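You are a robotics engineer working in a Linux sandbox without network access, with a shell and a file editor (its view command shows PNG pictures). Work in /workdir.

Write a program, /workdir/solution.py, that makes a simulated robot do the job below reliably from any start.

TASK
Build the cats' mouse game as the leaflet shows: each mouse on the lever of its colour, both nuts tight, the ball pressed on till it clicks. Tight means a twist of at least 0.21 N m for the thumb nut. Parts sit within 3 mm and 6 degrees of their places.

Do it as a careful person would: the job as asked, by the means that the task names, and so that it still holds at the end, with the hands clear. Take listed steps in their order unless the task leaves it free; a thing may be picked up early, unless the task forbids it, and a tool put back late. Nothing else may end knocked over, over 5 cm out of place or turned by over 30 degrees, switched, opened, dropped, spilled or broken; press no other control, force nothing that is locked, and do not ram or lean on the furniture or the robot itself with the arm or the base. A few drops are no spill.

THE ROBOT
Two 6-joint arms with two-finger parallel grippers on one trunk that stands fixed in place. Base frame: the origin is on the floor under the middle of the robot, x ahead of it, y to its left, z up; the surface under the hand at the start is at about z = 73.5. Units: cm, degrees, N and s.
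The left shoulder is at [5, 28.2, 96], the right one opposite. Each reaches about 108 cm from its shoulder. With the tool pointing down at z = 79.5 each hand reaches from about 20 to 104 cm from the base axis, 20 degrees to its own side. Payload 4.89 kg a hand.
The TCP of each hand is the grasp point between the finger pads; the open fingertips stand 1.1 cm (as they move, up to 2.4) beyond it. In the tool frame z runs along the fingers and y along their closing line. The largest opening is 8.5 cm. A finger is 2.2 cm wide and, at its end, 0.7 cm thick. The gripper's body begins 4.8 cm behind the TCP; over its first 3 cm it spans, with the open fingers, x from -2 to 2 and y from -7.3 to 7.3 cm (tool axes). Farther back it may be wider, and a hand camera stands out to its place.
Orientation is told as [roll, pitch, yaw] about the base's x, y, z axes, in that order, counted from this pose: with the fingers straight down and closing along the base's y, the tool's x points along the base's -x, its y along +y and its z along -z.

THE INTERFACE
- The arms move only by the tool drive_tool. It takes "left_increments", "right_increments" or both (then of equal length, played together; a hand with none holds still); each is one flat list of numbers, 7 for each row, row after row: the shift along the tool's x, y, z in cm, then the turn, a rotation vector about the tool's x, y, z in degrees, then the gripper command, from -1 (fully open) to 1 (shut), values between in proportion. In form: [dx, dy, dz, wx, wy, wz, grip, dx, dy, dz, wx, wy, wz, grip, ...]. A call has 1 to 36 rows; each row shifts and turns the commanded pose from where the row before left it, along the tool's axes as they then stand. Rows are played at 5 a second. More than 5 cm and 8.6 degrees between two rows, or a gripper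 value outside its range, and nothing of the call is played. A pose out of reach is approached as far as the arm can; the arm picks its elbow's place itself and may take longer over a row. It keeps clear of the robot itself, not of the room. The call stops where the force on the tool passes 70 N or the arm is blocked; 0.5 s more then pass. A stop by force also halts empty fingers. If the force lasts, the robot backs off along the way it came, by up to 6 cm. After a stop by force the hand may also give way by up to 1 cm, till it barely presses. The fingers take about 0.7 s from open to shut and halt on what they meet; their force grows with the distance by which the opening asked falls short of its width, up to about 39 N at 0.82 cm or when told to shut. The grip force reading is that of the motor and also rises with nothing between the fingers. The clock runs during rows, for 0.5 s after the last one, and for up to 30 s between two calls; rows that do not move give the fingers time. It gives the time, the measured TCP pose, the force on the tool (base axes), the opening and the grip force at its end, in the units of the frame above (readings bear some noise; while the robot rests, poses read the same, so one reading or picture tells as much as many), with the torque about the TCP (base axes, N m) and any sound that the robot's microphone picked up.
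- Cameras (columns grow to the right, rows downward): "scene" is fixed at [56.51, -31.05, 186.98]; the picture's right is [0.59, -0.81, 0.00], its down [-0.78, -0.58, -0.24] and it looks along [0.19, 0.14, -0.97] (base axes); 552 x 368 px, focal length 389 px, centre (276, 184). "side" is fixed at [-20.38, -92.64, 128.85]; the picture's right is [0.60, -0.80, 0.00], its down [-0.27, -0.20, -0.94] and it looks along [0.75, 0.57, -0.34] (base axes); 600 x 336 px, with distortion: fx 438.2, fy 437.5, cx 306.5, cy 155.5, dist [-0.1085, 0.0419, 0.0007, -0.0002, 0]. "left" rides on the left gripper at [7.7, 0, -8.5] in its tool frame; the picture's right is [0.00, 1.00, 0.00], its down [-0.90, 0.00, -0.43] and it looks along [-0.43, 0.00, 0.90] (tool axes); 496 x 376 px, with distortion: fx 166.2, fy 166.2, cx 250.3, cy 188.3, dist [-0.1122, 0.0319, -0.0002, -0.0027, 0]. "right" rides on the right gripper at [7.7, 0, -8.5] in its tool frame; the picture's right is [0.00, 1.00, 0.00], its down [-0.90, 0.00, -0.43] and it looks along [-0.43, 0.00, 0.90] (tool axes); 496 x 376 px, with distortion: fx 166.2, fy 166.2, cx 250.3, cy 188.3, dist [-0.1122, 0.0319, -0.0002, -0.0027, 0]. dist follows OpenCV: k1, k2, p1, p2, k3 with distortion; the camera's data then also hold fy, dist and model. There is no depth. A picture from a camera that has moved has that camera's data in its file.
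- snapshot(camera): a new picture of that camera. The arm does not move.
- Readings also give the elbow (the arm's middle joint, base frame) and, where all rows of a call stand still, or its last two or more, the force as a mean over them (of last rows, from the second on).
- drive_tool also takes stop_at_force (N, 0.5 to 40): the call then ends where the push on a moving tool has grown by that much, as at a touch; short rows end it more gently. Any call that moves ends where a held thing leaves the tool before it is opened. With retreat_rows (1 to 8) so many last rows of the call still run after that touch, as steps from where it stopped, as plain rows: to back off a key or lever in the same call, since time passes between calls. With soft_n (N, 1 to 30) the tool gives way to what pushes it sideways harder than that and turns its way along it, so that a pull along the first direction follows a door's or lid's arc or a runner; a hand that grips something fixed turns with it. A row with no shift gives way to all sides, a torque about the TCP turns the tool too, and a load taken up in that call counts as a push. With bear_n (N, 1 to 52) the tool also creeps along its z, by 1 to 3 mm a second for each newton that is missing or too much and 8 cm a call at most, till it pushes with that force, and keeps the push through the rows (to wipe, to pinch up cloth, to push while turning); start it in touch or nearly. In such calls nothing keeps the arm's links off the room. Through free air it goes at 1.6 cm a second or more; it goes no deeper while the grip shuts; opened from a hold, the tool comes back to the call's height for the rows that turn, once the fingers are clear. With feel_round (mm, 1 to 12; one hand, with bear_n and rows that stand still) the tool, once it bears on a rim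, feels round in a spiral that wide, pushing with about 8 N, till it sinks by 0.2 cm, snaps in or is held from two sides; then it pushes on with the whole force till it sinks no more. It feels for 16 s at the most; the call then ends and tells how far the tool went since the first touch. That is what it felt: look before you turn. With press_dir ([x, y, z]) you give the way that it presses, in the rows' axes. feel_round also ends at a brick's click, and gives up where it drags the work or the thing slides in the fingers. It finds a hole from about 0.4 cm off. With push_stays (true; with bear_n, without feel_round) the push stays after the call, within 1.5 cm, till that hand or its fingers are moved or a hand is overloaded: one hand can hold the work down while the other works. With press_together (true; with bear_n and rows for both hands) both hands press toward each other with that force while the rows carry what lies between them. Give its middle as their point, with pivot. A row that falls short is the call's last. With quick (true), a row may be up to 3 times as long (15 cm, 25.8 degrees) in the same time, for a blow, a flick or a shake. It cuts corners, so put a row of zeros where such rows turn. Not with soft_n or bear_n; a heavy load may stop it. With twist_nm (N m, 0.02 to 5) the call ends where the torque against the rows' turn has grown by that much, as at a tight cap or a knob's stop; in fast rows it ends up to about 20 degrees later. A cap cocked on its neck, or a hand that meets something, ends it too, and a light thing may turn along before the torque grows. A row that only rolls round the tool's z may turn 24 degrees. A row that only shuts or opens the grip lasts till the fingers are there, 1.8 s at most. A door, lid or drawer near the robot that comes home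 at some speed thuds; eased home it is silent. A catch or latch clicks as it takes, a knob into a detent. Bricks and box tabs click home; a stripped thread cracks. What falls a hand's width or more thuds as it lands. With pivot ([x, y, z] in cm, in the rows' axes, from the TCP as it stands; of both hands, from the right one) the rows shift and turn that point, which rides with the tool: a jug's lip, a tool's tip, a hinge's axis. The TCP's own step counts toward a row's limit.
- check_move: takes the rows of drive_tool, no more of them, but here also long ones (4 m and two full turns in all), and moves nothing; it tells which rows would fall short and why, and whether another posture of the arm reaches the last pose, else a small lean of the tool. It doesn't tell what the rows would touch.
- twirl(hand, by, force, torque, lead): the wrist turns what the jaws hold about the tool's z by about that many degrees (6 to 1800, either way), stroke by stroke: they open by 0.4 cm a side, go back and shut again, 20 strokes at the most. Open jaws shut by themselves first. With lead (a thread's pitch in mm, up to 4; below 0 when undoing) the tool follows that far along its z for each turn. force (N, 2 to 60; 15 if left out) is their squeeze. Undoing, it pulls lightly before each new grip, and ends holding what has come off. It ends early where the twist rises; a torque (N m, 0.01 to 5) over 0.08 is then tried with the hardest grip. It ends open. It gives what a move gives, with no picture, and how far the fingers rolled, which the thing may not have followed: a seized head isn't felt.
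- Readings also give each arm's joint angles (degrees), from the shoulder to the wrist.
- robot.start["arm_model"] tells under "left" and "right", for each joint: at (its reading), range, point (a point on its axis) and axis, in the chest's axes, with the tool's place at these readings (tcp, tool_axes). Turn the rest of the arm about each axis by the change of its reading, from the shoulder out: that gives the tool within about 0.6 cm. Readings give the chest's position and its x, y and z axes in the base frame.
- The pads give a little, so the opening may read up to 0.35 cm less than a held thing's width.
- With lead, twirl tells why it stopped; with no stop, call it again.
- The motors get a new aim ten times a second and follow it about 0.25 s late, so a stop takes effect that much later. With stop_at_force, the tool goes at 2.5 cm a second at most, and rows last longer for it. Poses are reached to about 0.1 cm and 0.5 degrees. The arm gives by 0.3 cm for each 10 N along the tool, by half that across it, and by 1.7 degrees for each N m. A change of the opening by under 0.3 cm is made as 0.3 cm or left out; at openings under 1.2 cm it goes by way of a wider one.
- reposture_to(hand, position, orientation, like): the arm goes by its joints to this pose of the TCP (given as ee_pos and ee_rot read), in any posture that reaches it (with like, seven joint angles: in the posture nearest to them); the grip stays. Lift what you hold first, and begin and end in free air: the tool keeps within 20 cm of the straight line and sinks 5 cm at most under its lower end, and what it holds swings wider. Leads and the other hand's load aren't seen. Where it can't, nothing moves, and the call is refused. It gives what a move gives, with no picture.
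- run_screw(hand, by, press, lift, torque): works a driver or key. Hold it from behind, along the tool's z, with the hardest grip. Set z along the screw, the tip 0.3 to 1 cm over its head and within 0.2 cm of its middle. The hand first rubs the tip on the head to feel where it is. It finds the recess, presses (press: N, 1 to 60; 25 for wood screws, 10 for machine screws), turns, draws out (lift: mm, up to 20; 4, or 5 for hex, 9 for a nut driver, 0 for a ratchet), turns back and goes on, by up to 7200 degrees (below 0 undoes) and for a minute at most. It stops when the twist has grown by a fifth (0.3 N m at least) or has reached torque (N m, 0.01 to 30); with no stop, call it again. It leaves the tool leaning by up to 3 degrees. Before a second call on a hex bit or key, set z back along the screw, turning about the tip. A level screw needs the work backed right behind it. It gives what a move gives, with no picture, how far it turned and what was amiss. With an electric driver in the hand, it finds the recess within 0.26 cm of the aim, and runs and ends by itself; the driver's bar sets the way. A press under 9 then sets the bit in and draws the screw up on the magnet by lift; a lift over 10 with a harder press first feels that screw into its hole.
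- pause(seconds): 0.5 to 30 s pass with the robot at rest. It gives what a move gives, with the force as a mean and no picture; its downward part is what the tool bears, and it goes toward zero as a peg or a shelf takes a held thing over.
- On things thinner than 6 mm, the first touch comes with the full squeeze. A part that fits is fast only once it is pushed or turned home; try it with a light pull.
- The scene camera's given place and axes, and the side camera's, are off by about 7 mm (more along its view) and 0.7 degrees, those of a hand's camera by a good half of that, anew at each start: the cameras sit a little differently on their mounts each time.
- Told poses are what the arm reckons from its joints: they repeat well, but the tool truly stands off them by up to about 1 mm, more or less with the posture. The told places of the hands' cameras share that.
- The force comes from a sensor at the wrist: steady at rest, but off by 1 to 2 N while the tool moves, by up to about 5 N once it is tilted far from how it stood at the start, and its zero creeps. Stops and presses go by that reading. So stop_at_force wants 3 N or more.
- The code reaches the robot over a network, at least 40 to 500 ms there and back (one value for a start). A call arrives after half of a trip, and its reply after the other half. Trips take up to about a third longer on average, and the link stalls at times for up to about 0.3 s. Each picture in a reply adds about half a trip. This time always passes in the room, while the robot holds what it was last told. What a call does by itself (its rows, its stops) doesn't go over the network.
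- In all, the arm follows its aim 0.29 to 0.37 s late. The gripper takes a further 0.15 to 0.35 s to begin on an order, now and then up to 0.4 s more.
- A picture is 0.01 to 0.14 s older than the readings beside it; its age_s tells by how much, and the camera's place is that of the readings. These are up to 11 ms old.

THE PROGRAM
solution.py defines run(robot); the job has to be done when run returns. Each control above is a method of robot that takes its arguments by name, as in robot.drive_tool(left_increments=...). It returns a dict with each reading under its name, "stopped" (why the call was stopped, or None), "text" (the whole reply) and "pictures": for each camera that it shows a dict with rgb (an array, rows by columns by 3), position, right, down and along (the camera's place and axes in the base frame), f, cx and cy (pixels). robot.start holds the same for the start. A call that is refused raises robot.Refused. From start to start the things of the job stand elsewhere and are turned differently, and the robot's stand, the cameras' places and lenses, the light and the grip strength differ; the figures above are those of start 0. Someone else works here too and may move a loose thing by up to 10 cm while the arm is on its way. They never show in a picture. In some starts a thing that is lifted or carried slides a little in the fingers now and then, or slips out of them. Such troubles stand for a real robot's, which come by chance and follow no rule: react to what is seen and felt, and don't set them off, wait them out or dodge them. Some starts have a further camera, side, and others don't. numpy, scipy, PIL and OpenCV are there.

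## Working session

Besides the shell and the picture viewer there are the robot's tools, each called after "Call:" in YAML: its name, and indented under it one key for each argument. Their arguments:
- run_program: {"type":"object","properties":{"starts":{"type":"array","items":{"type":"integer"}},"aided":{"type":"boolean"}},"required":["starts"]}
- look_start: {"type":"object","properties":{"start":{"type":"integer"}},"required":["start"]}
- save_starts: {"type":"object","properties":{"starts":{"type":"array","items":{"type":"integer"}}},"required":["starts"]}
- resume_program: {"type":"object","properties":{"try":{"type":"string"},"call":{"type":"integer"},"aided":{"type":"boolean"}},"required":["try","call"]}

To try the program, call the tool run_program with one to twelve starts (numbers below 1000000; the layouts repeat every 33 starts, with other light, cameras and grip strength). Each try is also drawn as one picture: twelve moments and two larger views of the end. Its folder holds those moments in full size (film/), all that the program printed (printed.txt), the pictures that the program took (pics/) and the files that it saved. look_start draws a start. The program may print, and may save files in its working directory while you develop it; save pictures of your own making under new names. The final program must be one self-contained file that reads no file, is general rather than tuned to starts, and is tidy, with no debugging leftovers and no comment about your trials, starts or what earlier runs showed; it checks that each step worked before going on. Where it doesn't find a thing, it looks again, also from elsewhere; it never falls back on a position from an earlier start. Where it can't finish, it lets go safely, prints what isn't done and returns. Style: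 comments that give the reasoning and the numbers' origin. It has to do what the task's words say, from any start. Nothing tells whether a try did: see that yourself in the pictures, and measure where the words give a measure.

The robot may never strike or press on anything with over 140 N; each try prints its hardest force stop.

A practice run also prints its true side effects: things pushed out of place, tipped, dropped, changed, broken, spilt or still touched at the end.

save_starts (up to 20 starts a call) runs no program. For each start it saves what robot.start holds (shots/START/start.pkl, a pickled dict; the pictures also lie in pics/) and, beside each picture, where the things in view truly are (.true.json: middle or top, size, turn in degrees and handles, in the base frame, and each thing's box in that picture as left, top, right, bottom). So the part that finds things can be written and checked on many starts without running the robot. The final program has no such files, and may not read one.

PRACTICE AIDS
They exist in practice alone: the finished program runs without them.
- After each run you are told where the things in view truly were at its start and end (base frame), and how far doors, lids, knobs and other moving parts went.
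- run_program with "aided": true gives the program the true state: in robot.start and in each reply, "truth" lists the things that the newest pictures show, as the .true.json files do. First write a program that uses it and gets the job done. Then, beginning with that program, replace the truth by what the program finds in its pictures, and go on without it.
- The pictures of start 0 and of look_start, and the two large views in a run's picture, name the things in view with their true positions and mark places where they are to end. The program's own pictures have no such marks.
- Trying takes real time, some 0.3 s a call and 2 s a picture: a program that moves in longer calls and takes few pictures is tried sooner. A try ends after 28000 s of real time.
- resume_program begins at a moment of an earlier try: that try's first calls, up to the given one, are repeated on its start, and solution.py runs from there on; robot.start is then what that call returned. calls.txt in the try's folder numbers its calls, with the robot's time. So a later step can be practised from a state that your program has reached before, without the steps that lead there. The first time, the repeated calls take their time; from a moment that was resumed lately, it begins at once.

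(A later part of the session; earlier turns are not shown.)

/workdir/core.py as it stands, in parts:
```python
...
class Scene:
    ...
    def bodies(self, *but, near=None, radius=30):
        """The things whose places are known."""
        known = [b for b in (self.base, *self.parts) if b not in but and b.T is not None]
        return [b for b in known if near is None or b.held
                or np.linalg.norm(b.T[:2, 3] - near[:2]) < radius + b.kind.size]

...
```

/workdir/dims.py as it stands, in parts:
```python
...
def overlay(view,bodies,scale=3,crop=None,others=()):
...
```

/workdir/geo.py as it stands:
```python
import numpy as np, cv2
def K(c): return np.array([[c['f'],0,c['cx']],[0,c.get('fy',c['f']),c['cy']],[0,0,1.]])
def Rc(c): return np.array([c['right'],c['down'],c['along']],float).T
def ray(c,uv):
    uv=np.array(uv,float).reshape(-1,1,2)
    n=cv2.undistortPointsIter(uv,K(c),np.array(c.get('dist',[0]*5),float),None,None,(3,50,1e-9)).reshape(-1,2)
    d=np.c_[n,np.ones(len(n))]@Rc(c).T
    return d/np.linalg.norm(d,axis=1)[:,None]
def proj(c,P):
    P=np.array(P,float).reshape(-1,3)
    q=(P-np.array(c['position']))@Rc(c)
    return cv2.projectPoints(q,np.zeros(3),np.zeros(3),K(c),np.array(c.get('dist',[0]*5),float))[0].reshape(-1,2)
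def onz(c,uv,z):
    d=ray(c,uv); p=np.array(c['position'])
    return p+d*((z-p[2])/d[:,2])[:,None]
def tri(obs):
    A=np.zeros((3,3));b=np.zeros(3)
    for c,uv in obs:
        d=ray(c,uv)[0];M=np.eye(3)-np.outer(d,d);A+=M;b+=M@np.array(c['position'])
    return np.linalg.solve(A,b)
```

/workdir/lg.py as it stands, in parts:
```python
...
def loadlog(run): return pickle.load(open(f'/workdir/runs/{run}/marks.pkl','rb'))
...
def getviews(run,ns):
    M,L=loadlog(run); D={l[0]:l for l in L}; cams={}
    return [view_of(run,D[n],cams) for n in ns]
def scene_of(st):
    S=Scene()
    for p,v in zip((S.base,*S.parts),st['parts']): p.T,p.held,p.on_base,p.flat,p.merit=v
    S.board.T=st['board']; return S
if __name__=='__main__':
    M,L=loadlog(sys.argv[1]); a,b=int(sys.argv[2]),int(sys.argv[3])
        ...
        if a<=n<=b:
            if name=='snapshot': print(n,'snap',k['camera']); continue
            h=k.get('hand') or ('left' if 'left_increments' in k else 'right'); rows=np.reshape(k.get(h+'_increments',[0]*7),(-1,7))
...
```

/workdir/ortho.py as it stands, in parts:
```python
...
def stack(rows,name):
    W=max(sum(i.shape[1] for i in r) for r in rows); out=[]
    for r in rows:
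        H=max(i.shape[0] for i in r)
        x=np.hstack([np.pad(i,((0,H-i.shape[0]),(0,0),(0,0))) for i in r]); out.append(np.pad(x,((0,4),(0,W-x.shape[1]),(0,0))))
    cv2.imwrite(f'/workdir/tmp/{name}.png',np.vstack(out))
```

Call:
run_program:
  starts: [8,2]
  aided: true

```text
start 8: the program ran to its end; ended at 845 s after 360 calls; force stops 0; side effects: none; picture: runs/012_start8/film.png
truly, at the start (base frame, cm): beech base middle [88.7, -18.0, 83.8], turned -90.0 degrees; red lever middle [91.0, 13.8, 75.7], turned -90.0 degrees; red mouse middle [78.2, -39.4, 76.6], turned -171.0 degrees; yellow lever middle [91.0, 6.3, 75.7], turned -90.0 degrees; yellow mouse middle [74.7, 14.3, 76.6], turned -157.0 degrees; green lever middle [91.0, -42.3, 75.7], turned -90.0 degrees; green mouse middle [77.2, -51.6, 76.6], turned 178.0 degrees; blue lever middle [91.0, -49.8, 75.7], turned -90.0 degrees; blue mouse middle [78.2, 6.3, 76.6], turned -90.0 degrees; keeper bar middle [80.4, 21.1, 75.0], turned -179.0 degrees; back wall middle [97.4, -60.5, 77.1], turned -30.0 degrees; side block middle [63.4, -4.8, 76.2], turned -124.0 degrees; side block middle [63.5, 18.2, 76.2], turned -4.0 degrees; cheese lid middle [72.1, -18.6, 75.0], turned -90.0 degrees; beige sisal drum middle [79.8, 27.7, 76.3], turned 90.0 degrees; teal sisal drum middle [64.6, -40.9, 76.0], turned -32.0 degrees
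truly, at the end (base frame, cm): beech base middle [81.6, -18.7, 83.8], turned -88.0 degrees; red lever middle [79.6, -6.9, 78.6], turned -90.0 degrees; red mouse middle [85.9, -6.9, 80.7], turned -174.0 degrees; yellow lever middle [79.8, -11.7, 78.6], turned -88.0 degrees; yellow mouse middle [86.0, -11.5, 80.7], turned -146.0 degrees; green lever middle [79.9, -16.7, 78.6], turned -88.0 degrees; green mouse middle [86.2, -16.6, 80.7], turned -169.0 degrees; blue lever middle [80.1, -21.7, 78.6], turned -88.0 degrees; blue mouse middle [86.2, -21.5, 80.7], turned -92.0 degrees; keeper bar middle [78.6, -14.2, 79.7], turned 92.0 degrees; back wall middle [90.1, -14.0, 78.6], turned 91.0 degrees; side block middle [85.7, -2.8, 78.6], turned -89.0 degrees; side block middle [86.2, -25.5, 78.6], turned 91.0 degrees; cheese lid middle [77.9, -71.8, 74.1], turned -180.0 degrees; beige sisal drum middle [79.8, 27.7, 76.3], turned 90.0 degrees; teal sisal drum middle [64.5, -40.9, 76.0], turned -32.0 degrees
 0.03] F [-1.2  0.3 -0.4] None
[322]    set down [-0.04  0.03 -0.05] stopped in row 12 (right hand): the force on the tool changed by as much as was asked; the commanded pose now lies on the row's line, as far along as the tool got
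[328] plan white wall [ 85.71 -41.74  77.12] merit 0.97 lean 0 flat True 1.5
[331] take white wall right angles [-0.73  0.03 -0.23] shift [ 0.03 -0.05  0.02] 0.5deg merit 0.87
[334]    width 1.59 1.6 off [0.05 0.01 0.  ] [-0.17  0.13  0.23] F [-1.6  0.  -0.4] None
[336]    line up [ 0.02  0.1  -0.22] [1.99 0.5  0.29] held [-0.01  0.03 -0.29] [0.27 2.39 0.52] base [-0.08  0.11  0.08] [-0.29 -0.11 -0.02] sup [0.55 0.75] lag [-0.07 -0.12  0.01]
[338]    line up [0.   0.01 0.  ] [0.29 0.09 0.22] held [-0.02  0.03 -0.29] [0.27 2.5  0.48] base [0.01 0.01 0.11] [-0.08  0.01  0.13] sup [0.58 0.76] lag [-0.05 -0.13  0.04]
[340]    lower [ 0.05 -0.08  0.51] F [-1.4 -0.5  0.8] M [ 0.25 -0.2   0.  ] True
[341]    feel [-0.27 -0.24  0.34] F [ 4.6 -4.3  6.1] ['the right tool went since the first touch: [-0.27, -0.16, -0.13]']
[344]    seated [0.06 0.27 0.88] [-2.14 -1.34  0.05] sup 0.86 0.70 base moved [-0.18 -0.41 -0.26]
[344] ===== step ('lid', 'cheese') t=812
  return _methods._mean(a, axis=axis, dtype=dtype,
  ret = um.true_divide(
[348] plan cheese lid [ 77.91 -71.79  74.08] merit nan lean 0 flat False None
Setback: no way to bring the cheese lid to its place.
[352] plan cheese lid [ 77.92 -71.8   74.08] merit nan lean 0 flat False None
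Setback: no way to bring the cheese lid to its place.
[356] plan cheese lid [ 77.93 -71.8   74.07] merit nan lean 0 flat False None
Setback: no way to bring the cheese lid to its place.
[360] plan cheese lid [ 77.92 -71.8   74.08] merit nan lean 0 flat False None
Setback: no way to bring the cheese lid to its place.
Traceback (most recent call last):
  File "solution.py", line 1686, in run
    try: f(robot)
         ~^^^^^^^
  File "solution.py", line 1630, in run
    builder.persist(builder.build_in, step)
    ~~~~~~~~~~~~~~~^^^^^^^^^^^^^^^^^^^^^^^^
  File "solution.py", line 1620, in persist
    raise Setback("too many setbacks")
<run_path>.Setback: too many setbacks

start 2: the program ran to its end; ended at 894 s after 378 calls; force stops 0; side effects: mg lid is still touched; picture: runs/012_start2/film.png
truly, at the start (base frame, cm): beech base middle [93.7, -3.0, 83.8], turned -90.0 degrees; red lever middle [96.0, 28.8, 75.7], turned -90.0 degrees; red mouse middle [68.1, -46.1, 75.7], turned -65.0 degrees; yellow lever middle [96.0, 21.3, 75.7], turned -90.0 degrees; yellow mouse middle [69.6, 23.3, 75.7], turned -158.0 degrees; green lever middle [96.0, -27.3, 75.7], turned -90.0 degrees; green mouse middle [81.2, -39.0, 76.6], turned -95.0 degrees; blue lever middle [96.0, -34.8, 75.7], turned -90.0 degrees; blue mouse middle [93.9, 46.1, 75.7], turned -136.0 degrees; keeper bar middle [93.8, 38.1, 75.0], turned 1.0 degrees; back wall middle [93.0, -42.5, 77.1], turned 0.0 degrees; side block middle [73.9, 14.8, 77.1], turned 0.0 degrees; side block middle [79.4, 14.8, 77.1], turned 0.0 degrees; cheese lid middle [77.1, -3.6, 75.0], turned -90.0 degrees; beige sisal drum middle [75.5, 50.6, 75.5], turned -163.0 degrees; teal sisal drum middle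 [70.5, -23.8, 76.2], turned -133.0 degrees
truly, at the end (base frame, cm): beech base middle [76.8, -5.2, 83.7], turned -87.0 degrees; red lever middle [74.7, 6.7, 78.5], turned -87.0 degrees; red mouse middle [80.8, 7.0, 80.7], turned -52.0 degrees; yellow lever middle [74.9, 1.8, 78.5], turned -87.0 degrees; yellow mouse middle [81.1, 2.1, 80.7], turned -155.0 degrees; green lever middle [75.2, -3.2, 78.5], turned -87.0 degrees; green mouse middle [81.3, -2.9, 80.7], turned -110.0 degrees; blue lever middle [75.4, -8.2, 78.5], turned -87.0 degrees; blue mouse middle [81.6, -7.9, 80.7], turned -132.0 degrees; keeper bar middle [73.8, -0.8, 79.5], turned -87.0 degrees; back wall middle [85.3, -0.2, 78.7], turned 93.0 degrees; side block middle [80.7, 10.9, 78.6], turned -87.0 degrees; side block middle [81.7, -11.7, 78.6], turned -87.0 degrees; cheese lid middle [82.6, 1.1, 85.0], turned -93.0 degrees; beige sisal drum middle [75.5, 50.6, 75.5], turned -163.0 degrees; teal sisal drum middle [78.9, -53.2, 75.5], turned -148.0 degrees
it 0.97
[335]    width 5.6 5.6 off [0.07 0.03 0.08] [0.05 0.26 0.06] F [0.2 0.3 0.7] None
[337]    line up [ 0.07  0.08 -0.31] [-0.47 -0.51  0.29] held [ 0.03  0.05 -0.03] [0.24 0.51 0.04] base [0.15 0.05 0.04] [ 0.16 -0.38 -0.  ] sup [0.81 0.83] lag [-0.02 -0.07  0.1 ]
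[339]    lower [ 0.01 -0.05  8.28] F [-0.4  0.2  0. ] M [-0.02 -0.04  0.03] True
[340]    feel [-0.18  0.07  0.37] F [ 1.1 -1.7  2.3] ['the left tool went since the first touch: [-0.2, 0.13, -7.89]']
[343]    seated [-0.07  0.05  0.19] [-0.37 -0.74  0.63] sup 0.95 0.86 base moved [-0.03 -0.    0.02]
[343] ===== step ('wall', 'white') t=769
[348] plan white wall [ 92.95 -42.48  77.11] merit 0.88 lean 0 flat True 2.1
[351] take white wall right angles [-0.46 -4.78 -0.04] shift [ 0.04 -0.01  0.01] 0.4deg merit 0.91
[354]    width 1.61 1.6 off [ 0.07  0.05 -0.06] [0.18 0.33 0.23] F [-1.4  0.1  0.6] None
[356]    line up [-0.02  0.01 -0.17] [1.59 1.28 0.09] held [-0.02  0.09 -0.14] [0.99 1.22 0.15] base [-0.22  0.05 -0.1 ] [ 0.4   0.18 -0.22] sup [0.57 0.76] lag [ 0.05 -0.04  0.03]
[358]    lower [0.   0.09 0.76] F [-0.7  2.4 -2.1] M [ 0.09 -0.04  0.  ] True
[359]    feel [-0.71 -0.72  0.51] F [4.3 3.5 6.3] ['the right tool went since the first touch: [-0.67, -0.85, -0.1]']
[360]    lower [-0.7  -0.72  0.51] F [-0.4  1.2 -0.1] M [ 0.02 -0.06  0.  ] True
[361]    feel [-0.89 -1.47  0.43] F [5.1 1.8 5.5] ['the right tool went since the first touch: [-0.22, -0.78, -0.07]']
[362]    lower [-0.89 -1.47  0.43] F [ 2.2  2.5 -0.4] M [ 0.02 -0.2  -0.3 ] True
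[363]    feel [-1.08 -1.2   0.38] F [-4.1 -9.2  6.7] ['the right tool went since the first touch: [-0.04, 0.27, -0.04]']
[366]    seated [ 0.01  0.22 -0.28] [2.31 1.22 1.78] sup 0.28 0.28 base moved [0.13 0.03 0.17]
[366] ===== step ('lid', 'cheese') t=864
[370] plan cheese lid [ 82.91 -63.12  74.05] merit 0.92 lean 0 flat True 0.2
[373] take cheese lid right angles [-0.08  0.24 -0.04] shift [ 0.04  0.01 -0.01] 0.1deg merit 0.93
[376]    width 5.6 5.6 off [-0.06  0.01  0.03] [ 0.08  0.04 -0.26] F [-0.5  0.  -0.3] None
Setback: the base is not where it was.
, in run
    builder.persist(builder.build_in, step)
    ~~~~~~~~~~~~~~~^^^^^^^^^^^^^^^^^^^^^^^^
  File "solution.py", line 1615, in persist
    return action(*arguments)
  File "solution.py", line 1591, in build_in
    home = self.line_up(arm, step, spin)
  File "solution.py", line 1535, in line_up
    raise Setback("the base is not where it was")
<run_path>.Setback: the base is not where it was
```

```bash
cd /workdir && for s in 8 2; do echo S$s; grep -E "=====|lower|feel|seated|Setback|!!!" runs/012_start$s/printed.txt | sed -E 's/ F \[.*M \[[^]]*\]//; s/the (left|right) tool went since the first touch/went/' | cut -c1-150 | sed -n '3,75p'; done
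```

```text
S8
[90]    lower [-0.    0.01  0.11] True
[93]    seated [ 0.01  0.06 -0.03] [ 0.4  -0.37 -0.21] sup 0.85 0.78 base moved [-0.03 -0.03  0.13]
[93] ===== step ('lever', 'yellow') t=209
[107]    lower [ 0.11 -0.04  0.02] True
[110]    seated [0.03 0.06 0.03] [-0.12 -0.26 -0.16] sup 0.87 0.76 base moved [-0.02 -0.02  0.13]
[110] ===== step ('lever', 'green') t=239
[125]    lower [ 0.02 -0.01 -0.08] True
[128]    seated [ 0.04  0.03 -0.01] [ 0.46 -0.83 -0.13] sup 0.87 0.78 base moved [-0.01 -0.03  0.07]
[128] ===== step ('lever', 'blue') t=281
[142]    lower [-0.08  0.02 -0.01] True
[145]    seated [0.04 0.01 0.  ] [ 0.79 -0.9  -0.06] sup 0.85 0.74 base moved [-0.03 -0.04  0.08]
[145] ===== step ('keeper', 'brown') t=319
[160]    lower [ 0.11 -0.07 -0.06] True
[163]    seated [-0.02 -0.03  0.03] [-0.08 -0.07 -0.09] sup 0.88 0.77 base moved [-0.01 -0.03  0.04]
[163] ===== step ('mouse', 'red') t=359
[178]    lower [0.02 0.03 1.5 ] True
[179]    feel [ 0.11 -0.32  0.07] F [3.1 7.4 8.1] ['went: [0.06, -0.32, -0.01]']
[182]    seated [-0.04 -0.48 -0.05] [-2.16  0.93  0.45] sup 0.71 0.78 base moved [-0.01  0.02  0.04]
[182] ===== step ('mouse', 'yellow') t=417
[200]    lower [-0.08 -0.07  0.06] True
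[203]    seated [-0.04 -0.04  0.05] [-1.31 -0.23 -0.02] sup 0.89 0.75 base moved [-0.02 -0.01  0.11]
[203] ===== step ('mouse', 'green') t=465
[217]    lower [ 0.1  -0.05  0.03] True
[220]    seated [-0.06  0.02  0.05] [ 0.36  2.84 -0.09] sup 0.86 0.82 base moved [-0.02 -0.02  0.08]
[220] ===== step ('mouse', 'blue') t=499
[238]    lower [-0.04  0.01  0.11] True
[241]    seated [0.04 0.02 0.18] [ 0.06  0.53 -0.07] sup 0.85 0.69 base moved [-0.04 -0.03  0.01]
[241] ===== step ('block', 'white') t=548
[255]    lower [-0.06 -0.01  6.7 ] True
[256]    feel [-1.06 -0.24  0.26] F [ 1.9 -2.6  7.8] ['went: [-1.05, -0.27, -0.11]']
[259]    seated [0.5  0.24 0.1 ] [ 2.47 -0.38 -0.38] sup 0.45 0.49 base moved [-0.11 -0.28  0.08]
[259] ===== step ('block', 'white') t=606
[279]    lower [-0.01  0.04  0.25] True
[282]    seated [-0.04  0.06  0.22] [-0.71 -0.45  0.17] sup 0.92 0.83 base moved [ 0.   -0.03  0.01]
[282] ===== step ('wall', 'white') t=661
[340]    lower [ 0.05 -0.08  0.51] True
[341]    feel [-0.27 -0.24  0.34] F [ 4.6 -4.3  6.1] ['went: [-0.27, -0.16, -0.13]']
[344]    seated [0.06 0.27 0.88] [-2.14 -1.34  0.05] sup 0.86 0.70 base moved [-0.18 -0.41 -0.26]
[344] ===== step ('lid', 'cheese') t=812
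Setback: no way to bring the cheese lid to its place.
Setback: no way to bring the cheese lid to its place.
Setback: no way to bring the cheese lid to its place.
Setback: no way to bring the cheese lid to its place.
    raise Setback("too many setbacks")
<run_path>.Setback: too many setbacks
S2
[146]    lower [0.01 0.05 0.17] True
[149]    seated [ 0.03 -0.04 -0.01] [-0.96 -0.69 -0.25] sup 0.86 0.78 base moved [ 0.   -0.01  0.03]
[149] ===== step ('lever', 'yellow') t=337
[163]    lower [0.03 0.07 0.18] True
[166]    seated [ 0.02 -0.01  0.06] [ 0.06 -0.31  0.1 ] sup 0.89 0.81 base moved [-0.   -0.03  0.02]
[166] ===== step ('lever', 'green') t=369
[181]    lower [0.04 0.03 0.07] True
[184]    seated [-0.    0.04  0.01] [-0.17 -0.6  -0.35] sup 0.87 0.77 base moved [ 0.01 -0.02 -0.01]
[184] ===== step ('lever', 'blue') t=406
[198]    lower [-0.07  0.01 -0.07] True
[201]    seated [-0.06 -0.07  0.03] [-0.3  -0.75 -0.24] sup 0.86 0.76 base moved [-0.02 -0.03 -0.03]
[201] ===== step ('keeper', 'brown') t=441
[216]    lower [ 0.11  0.05 -0.07] True
[219]    seated [ 0.08  0.03 -0.07] [ 0.09 -0.64 -0.03] sup 0.87 0.81 base moved [-0.07 -0.02 -0.01]
[219] ===== step ('mouse', 'red') t=485
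[248]    lower [-0.12 -0.01 -0.04] True
[251]    seated [-0.18 -0.26  0.  ] [-1.96  0.39 -0.  ] sup 0.76 0.79 base moved [-0.02  0.03  0.  ]
[251] ===== step ('mouse', 'yellow') t=556
[269]    lower [ 0.03  0.07 -0.06] True
[272]    seated [-0.1  0.   0.1] [-2.1  -0.64 -0.03] sup 0.88 0.79 base moved [-0.   -0.02 -0.06]
[272] ===== step ('mouse', 'green') t=604
[286]    lower [-0.05 -0.06  0.03] True
[289]    seated [-0.04 -0.08  0.19] [-0.74 -0.5  -0.05] sup 0.86 0.68 base moved [ 0.02 -0.01 -0.06]
[289] ===== step ('mouse', 'blue') t=639
[304]    lower [ 0.02  0.07 -0.04] True
[307]    seated [-0.08  0.14  0.05] [ 0.56  0.18 -0.37] sup 0.80 0.87 base moved [-0.   -0.   -0.01]
[307] ===== step ('block', 'white') t=676
[321]    lower [-0.01  0.02  8.08] True
[322]    feel [ 0.04 -0.03  0.23] F [ 0.6 -0.5  3. ] []
[325]    seated [0.03 0.16 0.28] [ 0.07 -0.57  0.09] sup 0.96 0.71 base moved [ 0.01 -0.2  -0.07]
[325] ===== step ('block', 'white') t=724
[339]    lower [ 0.01 -0.05  8.28] True
[340]    feel [-0.18  0.07  0.37] F [ 1.1 -1.7  2.3] ['went: [-0.2, 0.13, -7.89]']
[343]    seated [-0.07  0.05  0.19] [-0.37 -0.74  0.63] sup 0.95 0.86 base moved [-0.03 -0.    0.02]
[343] ===== step ('wall', 'white') t=769
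[358]    lower [0.   0.09 0.76] True
[359]    feel [-0.71 -0.72  0.51] F [4.3 3.5 6.3] ['went: [-0.67, -0.85, -0.1]']
[360]    lower [-0.7  -0.72  0.51] True
[361]    feel [-0.89 -1.47  0.43] F [5.1 1.8 5.5] ['went: [-0.22, -0.78, -0.07]']
[362]    lower [-0.89 -1.47  0.43] True
[363]    feel [-1.08 -1.2   0.38] F [-4.1 -9.2  6.7] ['went: [-0.04, 0.27, -0.04]']
[366]    seated [ 0.01  0.22 -0.28] [2.31 1.22 1.78] sup 0.28 0.28 base moved [0.13 0.03 0.17]
[366] ===== step ('lid', 'cheese') t=864
Setback: the base is not where it was.
    raise Setback("the base is not where it was")
<run_path>.Setback: the base is not where it was
```

```bash
cd /workdir && cat > o1.py <<'E'
from lg import *
from dims import overlay
from ortho import stack
def held_overlay(run,n,scale=2,after=True):
    M,L=loadlog(run); snaps=[l[0] for l in L if l[1]=='snapshot']
    v=getviews(run,[n])[0]
    st=getviews(run,[snaps[snaps.index(n)+1]])[0].state if after and snaps[-1]!=n else v.state
    S=scene_of(v.state); S2=scene_of(st)
    B=[b for b in S.bodies() if b.held or b is S.base or b.on_base is not None]
    return overlay(v,B,scale,crop=(60,0,436,330))
if __name__=='__main__':
    stack([[held_overlay(a.split(':')[0],int(a.split(':')[1])) for a in sys.argv[1:]]],'a')
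E
python3 o1.py 012_start8:336 012_start2:356; grep -A12 "'wall'" runs/012_start8/printed.txt | cut -c1-200
```

```text
[282] ===== step ('wall', 'white') t=661
[286] plan white wall [ 97.42 -60.45  76.84] merit 0.94 lean 2 flat False None
[289] take white wall right angles [ -1.31 -10.34 -29.94] shift [-0.06 -0.05  0.17] 0.5deg merit 0.88
[292]    width 1.59 1.6 off [-0.12 -0.02  0.02] [-0.04 -0.25 -0.25] F [-1.6 -0.2 -0.6] None
[294]    set down [ 0.05  0.04 -0.13] stopped in row 12 (right hand): the force on the tool changed by as much as was asked; the commanded pose now lies on the row's line, as far along as the tool got
[300] plan white wall [ 85.81 -41.7   76.9 ] merit 0.97 lean 2 flat False None
[303] take white wall right angles [-1.35  0.04 -0.32] shift [ 0.04 -0.11  0.21] 1.1deg merit 0.89
[306]    width 1.59 1.6 off [-0.07 -0.1   0.  ] [-0.05  0.05  0.42] F [-0.9  0.1 -0.6] None
[308]    set down [-0.05  0.02 -0.02] stopped in row 12 (right hand): the force on the tool changed by as much as was asked; the commanded pose now lies on the row's line, as far along as the tool got
[314] plan white wall [ 85.71 -41.7   76.9 ] merit 0.97 lean 2 flat False None
[317] take white wall right angles [-1.37  0.05 -0.13] shift [ 0.05 -0.11  0.21] 1.1deg merit 0.89
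[320]    width 1.59 1.6 off [-0.05 -0.07 -0.02] [ 0.17 -0.05  0.03] F [-1.2  0.3 -0.4] None
[322]    set down [-0.04  0.03 -0.05] stopped in row 12 (right hand): the force on the tool changed by as much as was asked; the commanded pose now lies on the row's line, as far along as the tool got
```

View /workdir/tmp/a.png

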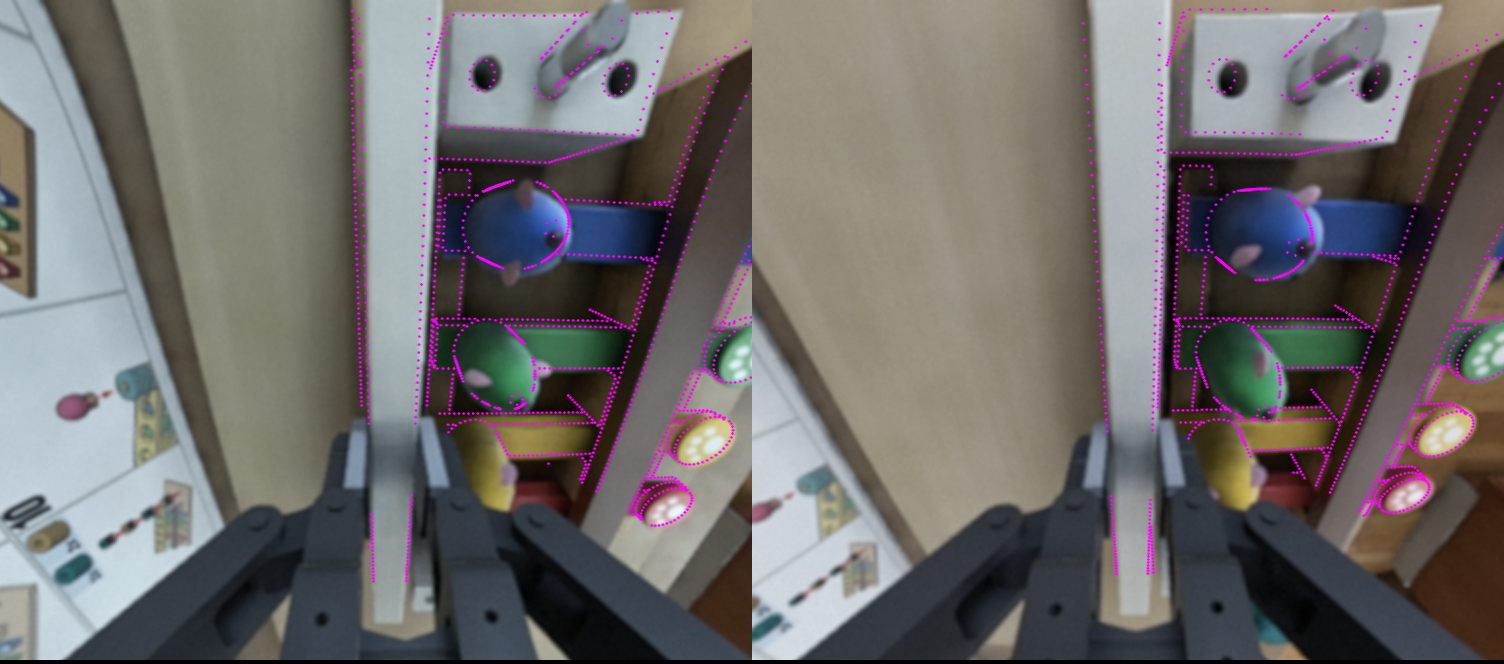

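```bash
cd /workdir && ls && wc -l src/*.py && cat build.sh exp.sh
```

```text
__pycache__
all6.sh
ba.py
build.sh
core.py
data.py
dims.py
ed.py
exp
exp.sh
geo.py
h1.py
kin.py
leaf.py
lg.py
m1.py
m2.py
m3.py
m4.py
mini.py
o1.py
ortho.py
p1.py
p2.py
pics
runs
s1.py
s2.py
s3.py
s4.py
s5.py
s6.py
s7.py
s8.py
sheet.py
shots
solution.py
src
start0
things.py
tmp
up.py
  180 src/10_geometry.py
  161 src/20_parts.py
  253 src/30_vision.py
  121 src/40_find.py
  197 src/45_scene.py
  113 src/50_arm.py
  208 src/60_plan.py
   19 src/65_steps.py
  215 src/70_hands.py
  163 src/80_build.py
   81 src/99_debug.py
 1711 total
#!/bin/bash
cd /workdir; cat src/*.py > core.py
#!/bin/bash
# exp.sh file : solution.py = core + experiment
cd /workdir && ./build.sh && cat core.py $1 > solution.py && python3 -m py_compile solution.py && wc -l solution.py
```

```bash
cd /workdir && cat src/10_geometry.py src/20_parts.py
```

```text
from collections import namedtuple
from functools import lru_cache
from itertools import product

import cv2
import numpy as np
from scipy.ndimage import gaussian_filter1d
from scipy.spatial import ConvexHull
from scipy.spatial.transform import Rotation

# ----------------------------------------------------------------------------------------------
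# Geometry. Lengths are cm, angles degrees, poses 4 x 4 matrices in the robot's base frame.
# ----------------------------------------------------------------------------------------------

X, Y, Z = np.eye(3)


def unit(v):
    v = np.asarray(v, float)
    return v / (np.linalg.norm(v, axis=-1, keepdims=True) + 1e-12)


def turn(axis, degrees):
    return Rotation.from_rotvec(unit(axis) * np.radians(degrees)).as_matrix()


def pose(at=(0, 0, 0), rot=None):
    T = np.eye(4)
    T[:3, 3] = at
    if rot is not None:
        T[:3, :3] = rot
    return T


def inv(T):
    return pose(-T[:3, :3].T @ T[:3, 3], T[:3, :3].T)


def apply(T, points):
    return np.asarray(points, float) @ T[:3, :3].T + T[:3, 3]


def shifted(T, by):
    return pose(T[:3, 3] + by, T[:3, :3])


def rotvec(R):
    return Rotation.from_matrix(R).as_rotvec(degrees=True)


def turned(T, vector, about):
    """T after a turn (rotation vector in base axes) about a point."""
    R = Rotation.from_rotvec(vector, degrees=True).as_matrix()
    return pose(about + R @ (T[:3, 3] - about), R @ T[:3, :3])


def apart(A, B):
    """Distance and angle between two poses."""
    return np.linalg.norm(A[:3, 3] - B[:3, 3]), np.linalg.norm(rotvec(A[:3, :3].T @ B[:3, :3]))


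def between(A, B, share):
    rot = Rotation.from_rotvec(rotvec(A[:3, :3].T @ B[:3, :3]) * share, degrees=True)
    return pose(A[:3, 3] + share * (B[:3, 3] - A[:3, 3]), A[:3, :3] @ rot.as_matrix())


def angle(a, b):
    return np.degrees(np.arccos(np.clip(unit(a) @ unit(b), -1, 1)))


def heading(T):
    return np.degrees(np.arctan2(T[1, 0], T[0, 0]))


def wrap(degrees, period=360):
    return (degrees + period / 2) % period - period / 2


def swing(a, b):
    """The shortest turn that takes direction a to b."""
    axis = np.cross(a, b)
    return turn(axis if np.linalg.norm(axis) > 1e-9 else np.cross(a, (0.6, 0.8, 0.1)), angle(a, b))


def ring(count):
    a = (np.arange(count) + 0.5) * 2 * np.pi / count
    return np.c_[np.cos(a), np.sin(a), np.zeros(count)]


def spaced(low, high, step):
    count = max(1, int(round((high - low) / step + 1e-3)))
    return low + (np.arange(count) + 0.5) * (high - low) / count


class Shape:
    """A rigid body made of convex solids, with the points that a picture of it is matched by.

    edges: rows of point, tangent, normals of the two faces that meet there, weight, own colour?
    skin:  rows of point, normal, weight, own colour?; on round faces, where outlines may fall
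    """

    STEP = 0.25

    def __init__(self):
        self.edges, self.skin = np.zeros((0, 14)), np.zeros((0, 8))
        self.solids, self.corners, self.holes, self.cloud = [], [], [], np.zeros((0, 3))

    def _edge(self, points, tangents, first, second, weight, own):
        n = len(points)
        columns = [np.broadcast_to(c, (n, 3)) for c in (points, tangents, first, second)]
        self.edges = np.r_[self.edges, np.c_[(*columns, np.full(n, weight), np.full(n, own))]]

    def solid(self, corners):
        """A convex solid that hides and obstructs, given by its corners."""
        corners = np.asarray(corners, float)
        planes = np.unique(np.round(ConvexHull(corners).equations, 5) + 0.0, axis=0)
        middle = (corners.max(0) + corners.min(0)) / 2
        self.corners.append(corners)
        self.solids.append((planes, middle, np.linalg.norm(corners - middle, axis=1).max()))
        return self

    def box(self, x, y, z, weight=1.0, own=True, foot=1.0):
        """foot weighs the lower edges, which may lie in a contact shadow or be no edges at all."""
        span, axes = np.array([x, y, z], float), np.eye(3)
        for k in range(3):
            a, b = (k + 1) % 3, (k + 2) % 3
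            along = spaced(*span[k], self.STEP)[:, None] * axes[k]
            for i in (0, 1):
                for j in (0, 1):
                    low = (a == 2 and i == 0) or (b == 2 and j == 0)
                    self._edge(along + span[a, i] * axes[a] + span[b, j] * axes[b], axes[k],
                               (2 * i - 1) * axes[a], (2 * j - 1) * axes[b],
                               weight * (foot if low else 1), own)
        ticks = [np.linspace(*s, int(np.ceil((s[1] - s[0]) / 0.6)) + 1) for s in span]
        grid = np.stack(np.meshgrid(*ticks), -1).reshape(-1, 3)
        self.cloud = np.r_[self.cloud, grid[np.isclose(grid[..., None], span).any((1, 2))]]
        return self.solid([(i, j, k) for i in x for j in y for k in z])

    def lathe(self, profile, place=np.eye(4), weight=1.0, own=True, foot=1.0):
        """A convex body of revolution about the z of place; profile: (radius, z) from below."""
        profile = np.array(profile, float)
        R, around = place[:3, :3], ring(64)
        outline = np.r_[[[0, profile[0, 1]]], profile, [[0, profile[-1, 1]]]]
        normals = unit(np.diff(outline, axis=0)[:, ::-1] * (1, -1))
        for k, (r, z) in enumerate(profile):
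            if r > 0.15 and normals[k] @ normals[k + 1] < 0.8:
                out = ring(int(round(2 * np.pi * r / self.STEP)))
                faces = [(n[0] * out + n[1] * Z) @ R.T for n in normals[k:k + 2]]
                self._edge(apply(place, r * out + z * Z), np.cross(Z, out) @ R.T, *faces,
                           weight * (foot if k == 0 else 1), own)
        for a, b, n in zip(profile, profile[1:], normals[1:]):
            length = np.linalg.norm(b - a)
            for s in spaced(0, 1, self.STEP / length):
                r, z = a + s * (b - a)
                rows = np.c_[apply(place, r * around + z * Z), (n[0] * around + n[1] * Z) @ R.T,
                             np.full(64, weight), np.full(64, own)]
                self.skin = np.r_[self.skin, rows]
        for a, b in zip(outline, outline[1:]):
            for s in np.linspace(0, 1, int(np.linalg.norm(b - a) / 0.6) + 2)[1:]:
                r, z = a + s * (b - a)
                self.cloud = np.r_[self.cloud, apply(place, r * ring(int(r * 9) + 5) + z * Z)]
        return self.solid(apply(place, np.vstack([r * ring(12) + z * Z for r, z in profile])))

    def hole(self, at, radius, side=1, weight=1.0):
        """The rim of an upright hole in a face that looks up (side 1) or down (-1)."""
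        out = ring(int(round(2 * np.pi * radius / self.STEP * 1.5)))
        self._edge(at + radius * out, np.cross(Z, out), side * Z, side * Z, weight, False)
        self.holes.append((np.array(at, float), radius, side))
        return self

    def squeezed(self, share):
        """The shape with that share of its size along y."""
        new, scale = Shape(), np.array((1, share, 1))
        edges, skin = self.edges, self.skin
        new.edges = np.c_[edges[:, :3] * scale, unit(edges[:, 3:6] * scale),
                          unit(edges[:, 6:9] / scale), unit(edges[:, 9:12] / scale), edges[:, 12:]]
        new.skin = np.c_[skin[:, :3] * scale, unit(skin[:, 3:6] / scale), skin[:, 6:]]
        for corners in self.corners:
            new.solid(corners * scale)
        return new
# ----------------------------------------------------------------------------------------------
# The hand and the parts, as measured in close-up pictures. Edges are bevelled, so the sizes that
# match the pictures are some 0.04 cm under the round figures.
# ----------------------------------------------------------------------------------------------


def finger_reach(opening):
    """How far the fingertips stand beyond the TCP: they swing on links, out as they close.
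    Measured by touching the table at these openings."""
    return np.interp(opening, (0, 0.9, 2.1, 3.4, 5.1, 6.85, 7.7, 8.5),
                     (2.36, 2.38, 2.35, 2.26, 2.02, 1.64, 1.38, 1.06))


def gripper(opening):
    return _gripper(round(float(opening), 1))


@lru_cache(maxsize=None)
def _gripper(opening):
    """The hand in the tool frame. Its first two solids are the fingers."""
    half, tip = opening / 2, finger_reach(opening)
    hand = Shape()
    finger = [(half, tip), (half + 0.72, tip), (half + 1.3, tip - 3.8), (half, tip - 3.8)]
    links = [(half + 0.2, tip - 3.8), (half + 1.3, tip - 3.5), (half + 3.0, tip - 4.2),
             (7.0, np.interp(opening, (0, 8.5), (-6.2, -8.8))), (4, -9), (0.6, -9), (0.6, -5.5)]
    for section, width in (finger, 1.1), (links, 1.95):
        for s in (-1, 1):
            hand.solid([(x, s * y, z) for x in (-width, width) for y, z in section])
    hand.solid([(x, y, z) for x in (-2, 2) for y in (-3.3, 3.3) for z in (-4.8, -9)])  # palm
    return hand


# What lies behind the camera's view: the gripper's body, its plug box, the camera on its stalk.
HAND_BACK = Shape().solid(np.vstack([3.9 * ring(10) + z * Z for z in (-8.7, -20)]))
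HAND_BACK.solid([(x, y, z) for x in (-5.7, -3) for y in (-1.3, 1.3) for z in (-8, -12)])
HAND_BACK.solid([(x, y, z) for y in (-1.6, 1.6) for x, z in [
    (6.6, -8.6), (9.3, -7.9), (10.3, -10.7), (7.6, -11.6), (3.5, -12.3), (3.5, -11)]])

# Places on the base: x points away from the paws, y from the post to the red lever, and the
# origin is under the middle of the plate.
PLATE = 1.2  # its thickness
MIDDLE = 4.5  # y of the middle of the four lanes
LANES = {"red": 12.0, "yellow": 7.0, "green": 2.0, "blue": -3.0}  # the leaflet's order
AXLE_X, STUD_X, WALL_X = -3.0, 4.5, 8.6
ENDS = (MIDDLE + 11.3, MIDDLE - 11.3)  # y of the keeper's pegs and of the studs
POST = (-2.0, -14.0)


def base_shape():
    base = Shape().box((-9.95, 9.95), (-17.96, 17.96), (0, PLATE), foot=0.3)
    bearings = [(-1.37, 1.37), (3.63, 6.37), (-6.37, -3.63), (8.64, 12.47), (-12.47, -8.64)]
    for span in np.add(bearings, MIDDLE):
        for cheek in (-1.2, -0.43), (0.43, 1.2):
            base.box(np.add(cheek, AXLE_X), span, (PLATE, 4.52), foot=0)
    for y, out in zip(ENDS, (1, -1)):
        base.lathe([(0.36, 4.4), (0.36, 6.0)], pose((AXLE_X, y, 0)), foot=0)
        base.lathe([(0.37, PLATE), (0.37, 9.12)], pose((STUD_X, y, 0)), foot=0)
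        for x in (-1.8, 1.8):
            base.lathe([(0.25, PLATE), (0.25, 2.12)], pose((STUD_X + x, y, 0)), foot=0)
        base.box((7.72, 9.46), sorted((y + 1.3 * out, y + 1.8 * out)), (PLATE, 2.1), foot=0)
    base.box((5.4, 6.6), (MIDDLE - 9.5, MIDDLE + 9.5), (PLATE, 2.73), foot=0)  # the levers' rest
    base.box((7.15, 7.72), (MIDDLE - 9.5, MIDDLE + 9.5), (PLATE, 2.1), foot=0)
    base.box((9.46, 10.0), (MIDDLE - 13.1, MIDDLE + 13.1), (PLATE, 2.1), foot=0)
    base.lathe([(0.78, PLATE), (0.78, 17.3)], pose((*POST, 0)), foot=0)
    return base.lathe([(0.36, 17.3), (0.36, 18.7)], pose((*POST, 0)), foot=0)


def lever_shape():
    """The paw is at -x, the mouse's peg at +x."""
    lever = Shape().box((-8.05, 8.22), (-1, 1), (0, 1.03), foot=0.3)
    lever.lathe([(1.57, 1.03), (1.57, 1.53)], pose((-6.68, 0, 0)))
    lever.lathe([(0.36, 1.03), (0.36, 2.55)], pose((6.2, 0, 0)), own=False, foot=0)
    return lever.lathe([(0.27, -2.05), (0.27, 2.05)], pose((-1.3, 0, 0.65), turn(X, 90)), own=False)


def slab(x, y, z, holes=()):
    """A box with its origin in the middle and through holes given as (x, y, radius)."""
    shape = Shape().box((-x / 2, x / 2), (-y / 2, y / 2), (-z / 2, z / 2), foot=0.3)
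    for hx, hy, radius in holes:
        for side in (1, -1):
            shape.hole((hx, hy, side * z / 2), radius, side)
    return shape


def washer(radius, height, bore):
    shape = Shape().lathe([(radius, -height / 2), (radius, height / 2)], foot=0.3)
    return shape.hole((0, 0, height / 2), bore).hole((0, 0, -height / 2), bore, -1)


def mouse_shape():
    return Shape().lathe([(1.33, 0), (1.35, 1.2), (1.35, 2.2), (1.2, 2.8), (0.98, 3.4), (0.75, 3.9),
                          (0.45, 4.3), (0.2, 4.5)], foot=0.3).hole((0, 0, 0), 0.45, -1)


def ball_shape():
    """The origin is the ball's centre; the collar points to -z."""
    a = np.radians(np.linspace(-42, 90, 13))
    ball = Shape().lathe(1.99 * np.c_[np.cos(a), np.sin(a)], foot=0)
    return ball.lathe([(1.32, -2.84), (1.32, -1.4)], own=False).hole((0, 0, -2.84), 0.45, -1)


class Kind:
    """What all parts of one sort share.

    same:  the turns that leave it looking and fitting as before
    rests: the ways it can lie on a flat top, the way it is built in first: its turn, and the
           height at which its outline is sharpest from above
    grips: point and direction of each line along which the fingers may close, and the width there
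    depths: how far past that line the fingertips may go
    give:  how much narrower it may become in the grip
    """

    def __init__(self, shape, same, rests, grips, depths, round_=False, give=0.0):
        self.shape, self.grips, self.depths = shape, grips, depths
        self.round, self.give = round_, give
        self.middle = (shape.cloud.min(0) + shape.cloud.max(0)) / 2
        self.size = np.linalg.norm(shape.cloud, axis=1).max()
        self.same = np.array([pose(rot=R) for R in same])
        self.rests = [(pose((0, 0, -(shape.cloud @ R[2]).min()), R), level) for R, level in rests]


LEVEL = np.eye(3)
HALF_TURNS = [LEVEL, turn(X, 180), turn(Y, 180), turn(Z, 180)]
SPINS = [turn(Z, a) for a in range(0, 360, 15)]
FLIPS_AND_SPINS = SPINS + [R @ turn(X, 180) for R in SPINS]

THIN = (-0.2, 0, 0.15, 0.3, 0.4)  # a flat part leaves the fingertips little room over the table

KINDS = {
    "base": Kind(base_shape(), [LEVEL], [(LEVEL, PLATE)], [((AXLE_X, MIDDLE - 5, 3.5), Y, 2.75)],
                 (0.5, 1.0)),
    "lever": Kind(lever_shape(), [LEVEL], [(LEVEL, 1.1)],
                  [((x, 0, 0.52), Y, 2.0) for x in (2.2, 4.0, -3.7)], THIN),
    "keeper": Kind(slab(2.36, 24.94, 1.16, [(0, y, 0.45) for y in (-11.3, 11.3)]), HALF_TURNS,
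                   [(LEVEL, 1.2)], [((0, y, 0), X, 2.4) for y in (0, 5, -5)], THIN),
    "mouse": Kind(mouse_shape(), [LEVEL], [(LEVEL, 2.2), (turn(Y, 92), 1.5)],
                  [((0, 0, 1.5), R[1], 2.7) for R in SPINS[:12]], (0.3, 0.6, 1.0), round_=True),
    "block": Kind(slab(5.54, 2.38, 5.44, [(0, 0, 0.43), (-1.8, 0, 0.33), (1.8, 0, 0.33)]),
                  HALF_TURNS, [(LEVEL, 5.5), (turn(X, 90), 2.4), (turn(Y, 90), 5.6)],
                  [((0, 0, 0), X, 5.6), ((0, 0, 0), Y, 2.4)], (-0.6, -0.3, 0, 0.3)),
    "wall": Kind(slab(1.52, 24.88, 5.45), HALF_TURNS, [(LEVEL, 5.5), (turn(Y, 90), 1.6)],
                 [((0, y, 1.5), X, 1.6) for y in (0, 5, -5)], (0, 0.5, 1.0)),
    "lid": Kind(slab(5.58, 25.58, 1.16, [(0, y, 1.81) for y in (-7.5, -2.5, 2.5, 7.5)]
                     + [(0, y, 0.42) for y in (-11.3, 11.3)]), HALF_TURNS,
                [(LEVEL, 1.2)], [((0, y, 0), X, 5.6) for y in (0, 5, -5)], THIN),
    "nut": Kind(washer(1.36, 1.3, 0.38), FLIPS_AND_SPINS, [(LEVEL, 1.3)], [((0, 0, 0), Y, 2.8)],
                THIN, round_=True),
    "drum": Kind(washer(2.55, 3.93, 0.84), FLIPS_AND_SPINS, [(LEVEL, 4.0), (turn(Y, 90), 3.0)],
                 [((0, 0, 0), Y, 5.2)], (0.4, 0.8, 1.2), round_=True),
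    # Lying, the ball leans on its collar's rim: 2.84 cos 75 + 1.32 sin 75 is its radius.
    "ball": Kind(ball_shape(), SPINS, [(LEVEL, 3.0), (turn(Y, 75), 2.2)], [((0, 0, 0), Y, 4.0)],
                 (0.8, 1.1, 1.4), round_=True, give=1.7),
}

# Colours as ln(red / green), ln(green / blue) and ln(brightness), less those of the wood around.
COLOURS = {
    "red": (0.7, -0.14, -0.4), "yellow": (0.04, 0.52, 0.05), "green": (-0.68, 0.28, -0.35),
    "blue": (-0.5, -0.66, -0.35), "teal": (-0.68, -0.23, -0.3), "beige": (-0.01, 0.09, 0.06),
    "white": (-0.12, -0.16, 0.45), "brown": (0.12, 0.0, -0.56), "cheese": (-0.01, 0.37, 0.19),
    "brass": (0.08, 0.4, -0.35), "pink": (0.25, -0.3, 0.1), "beech": (0.04, 0.04, 0.07),
}
```

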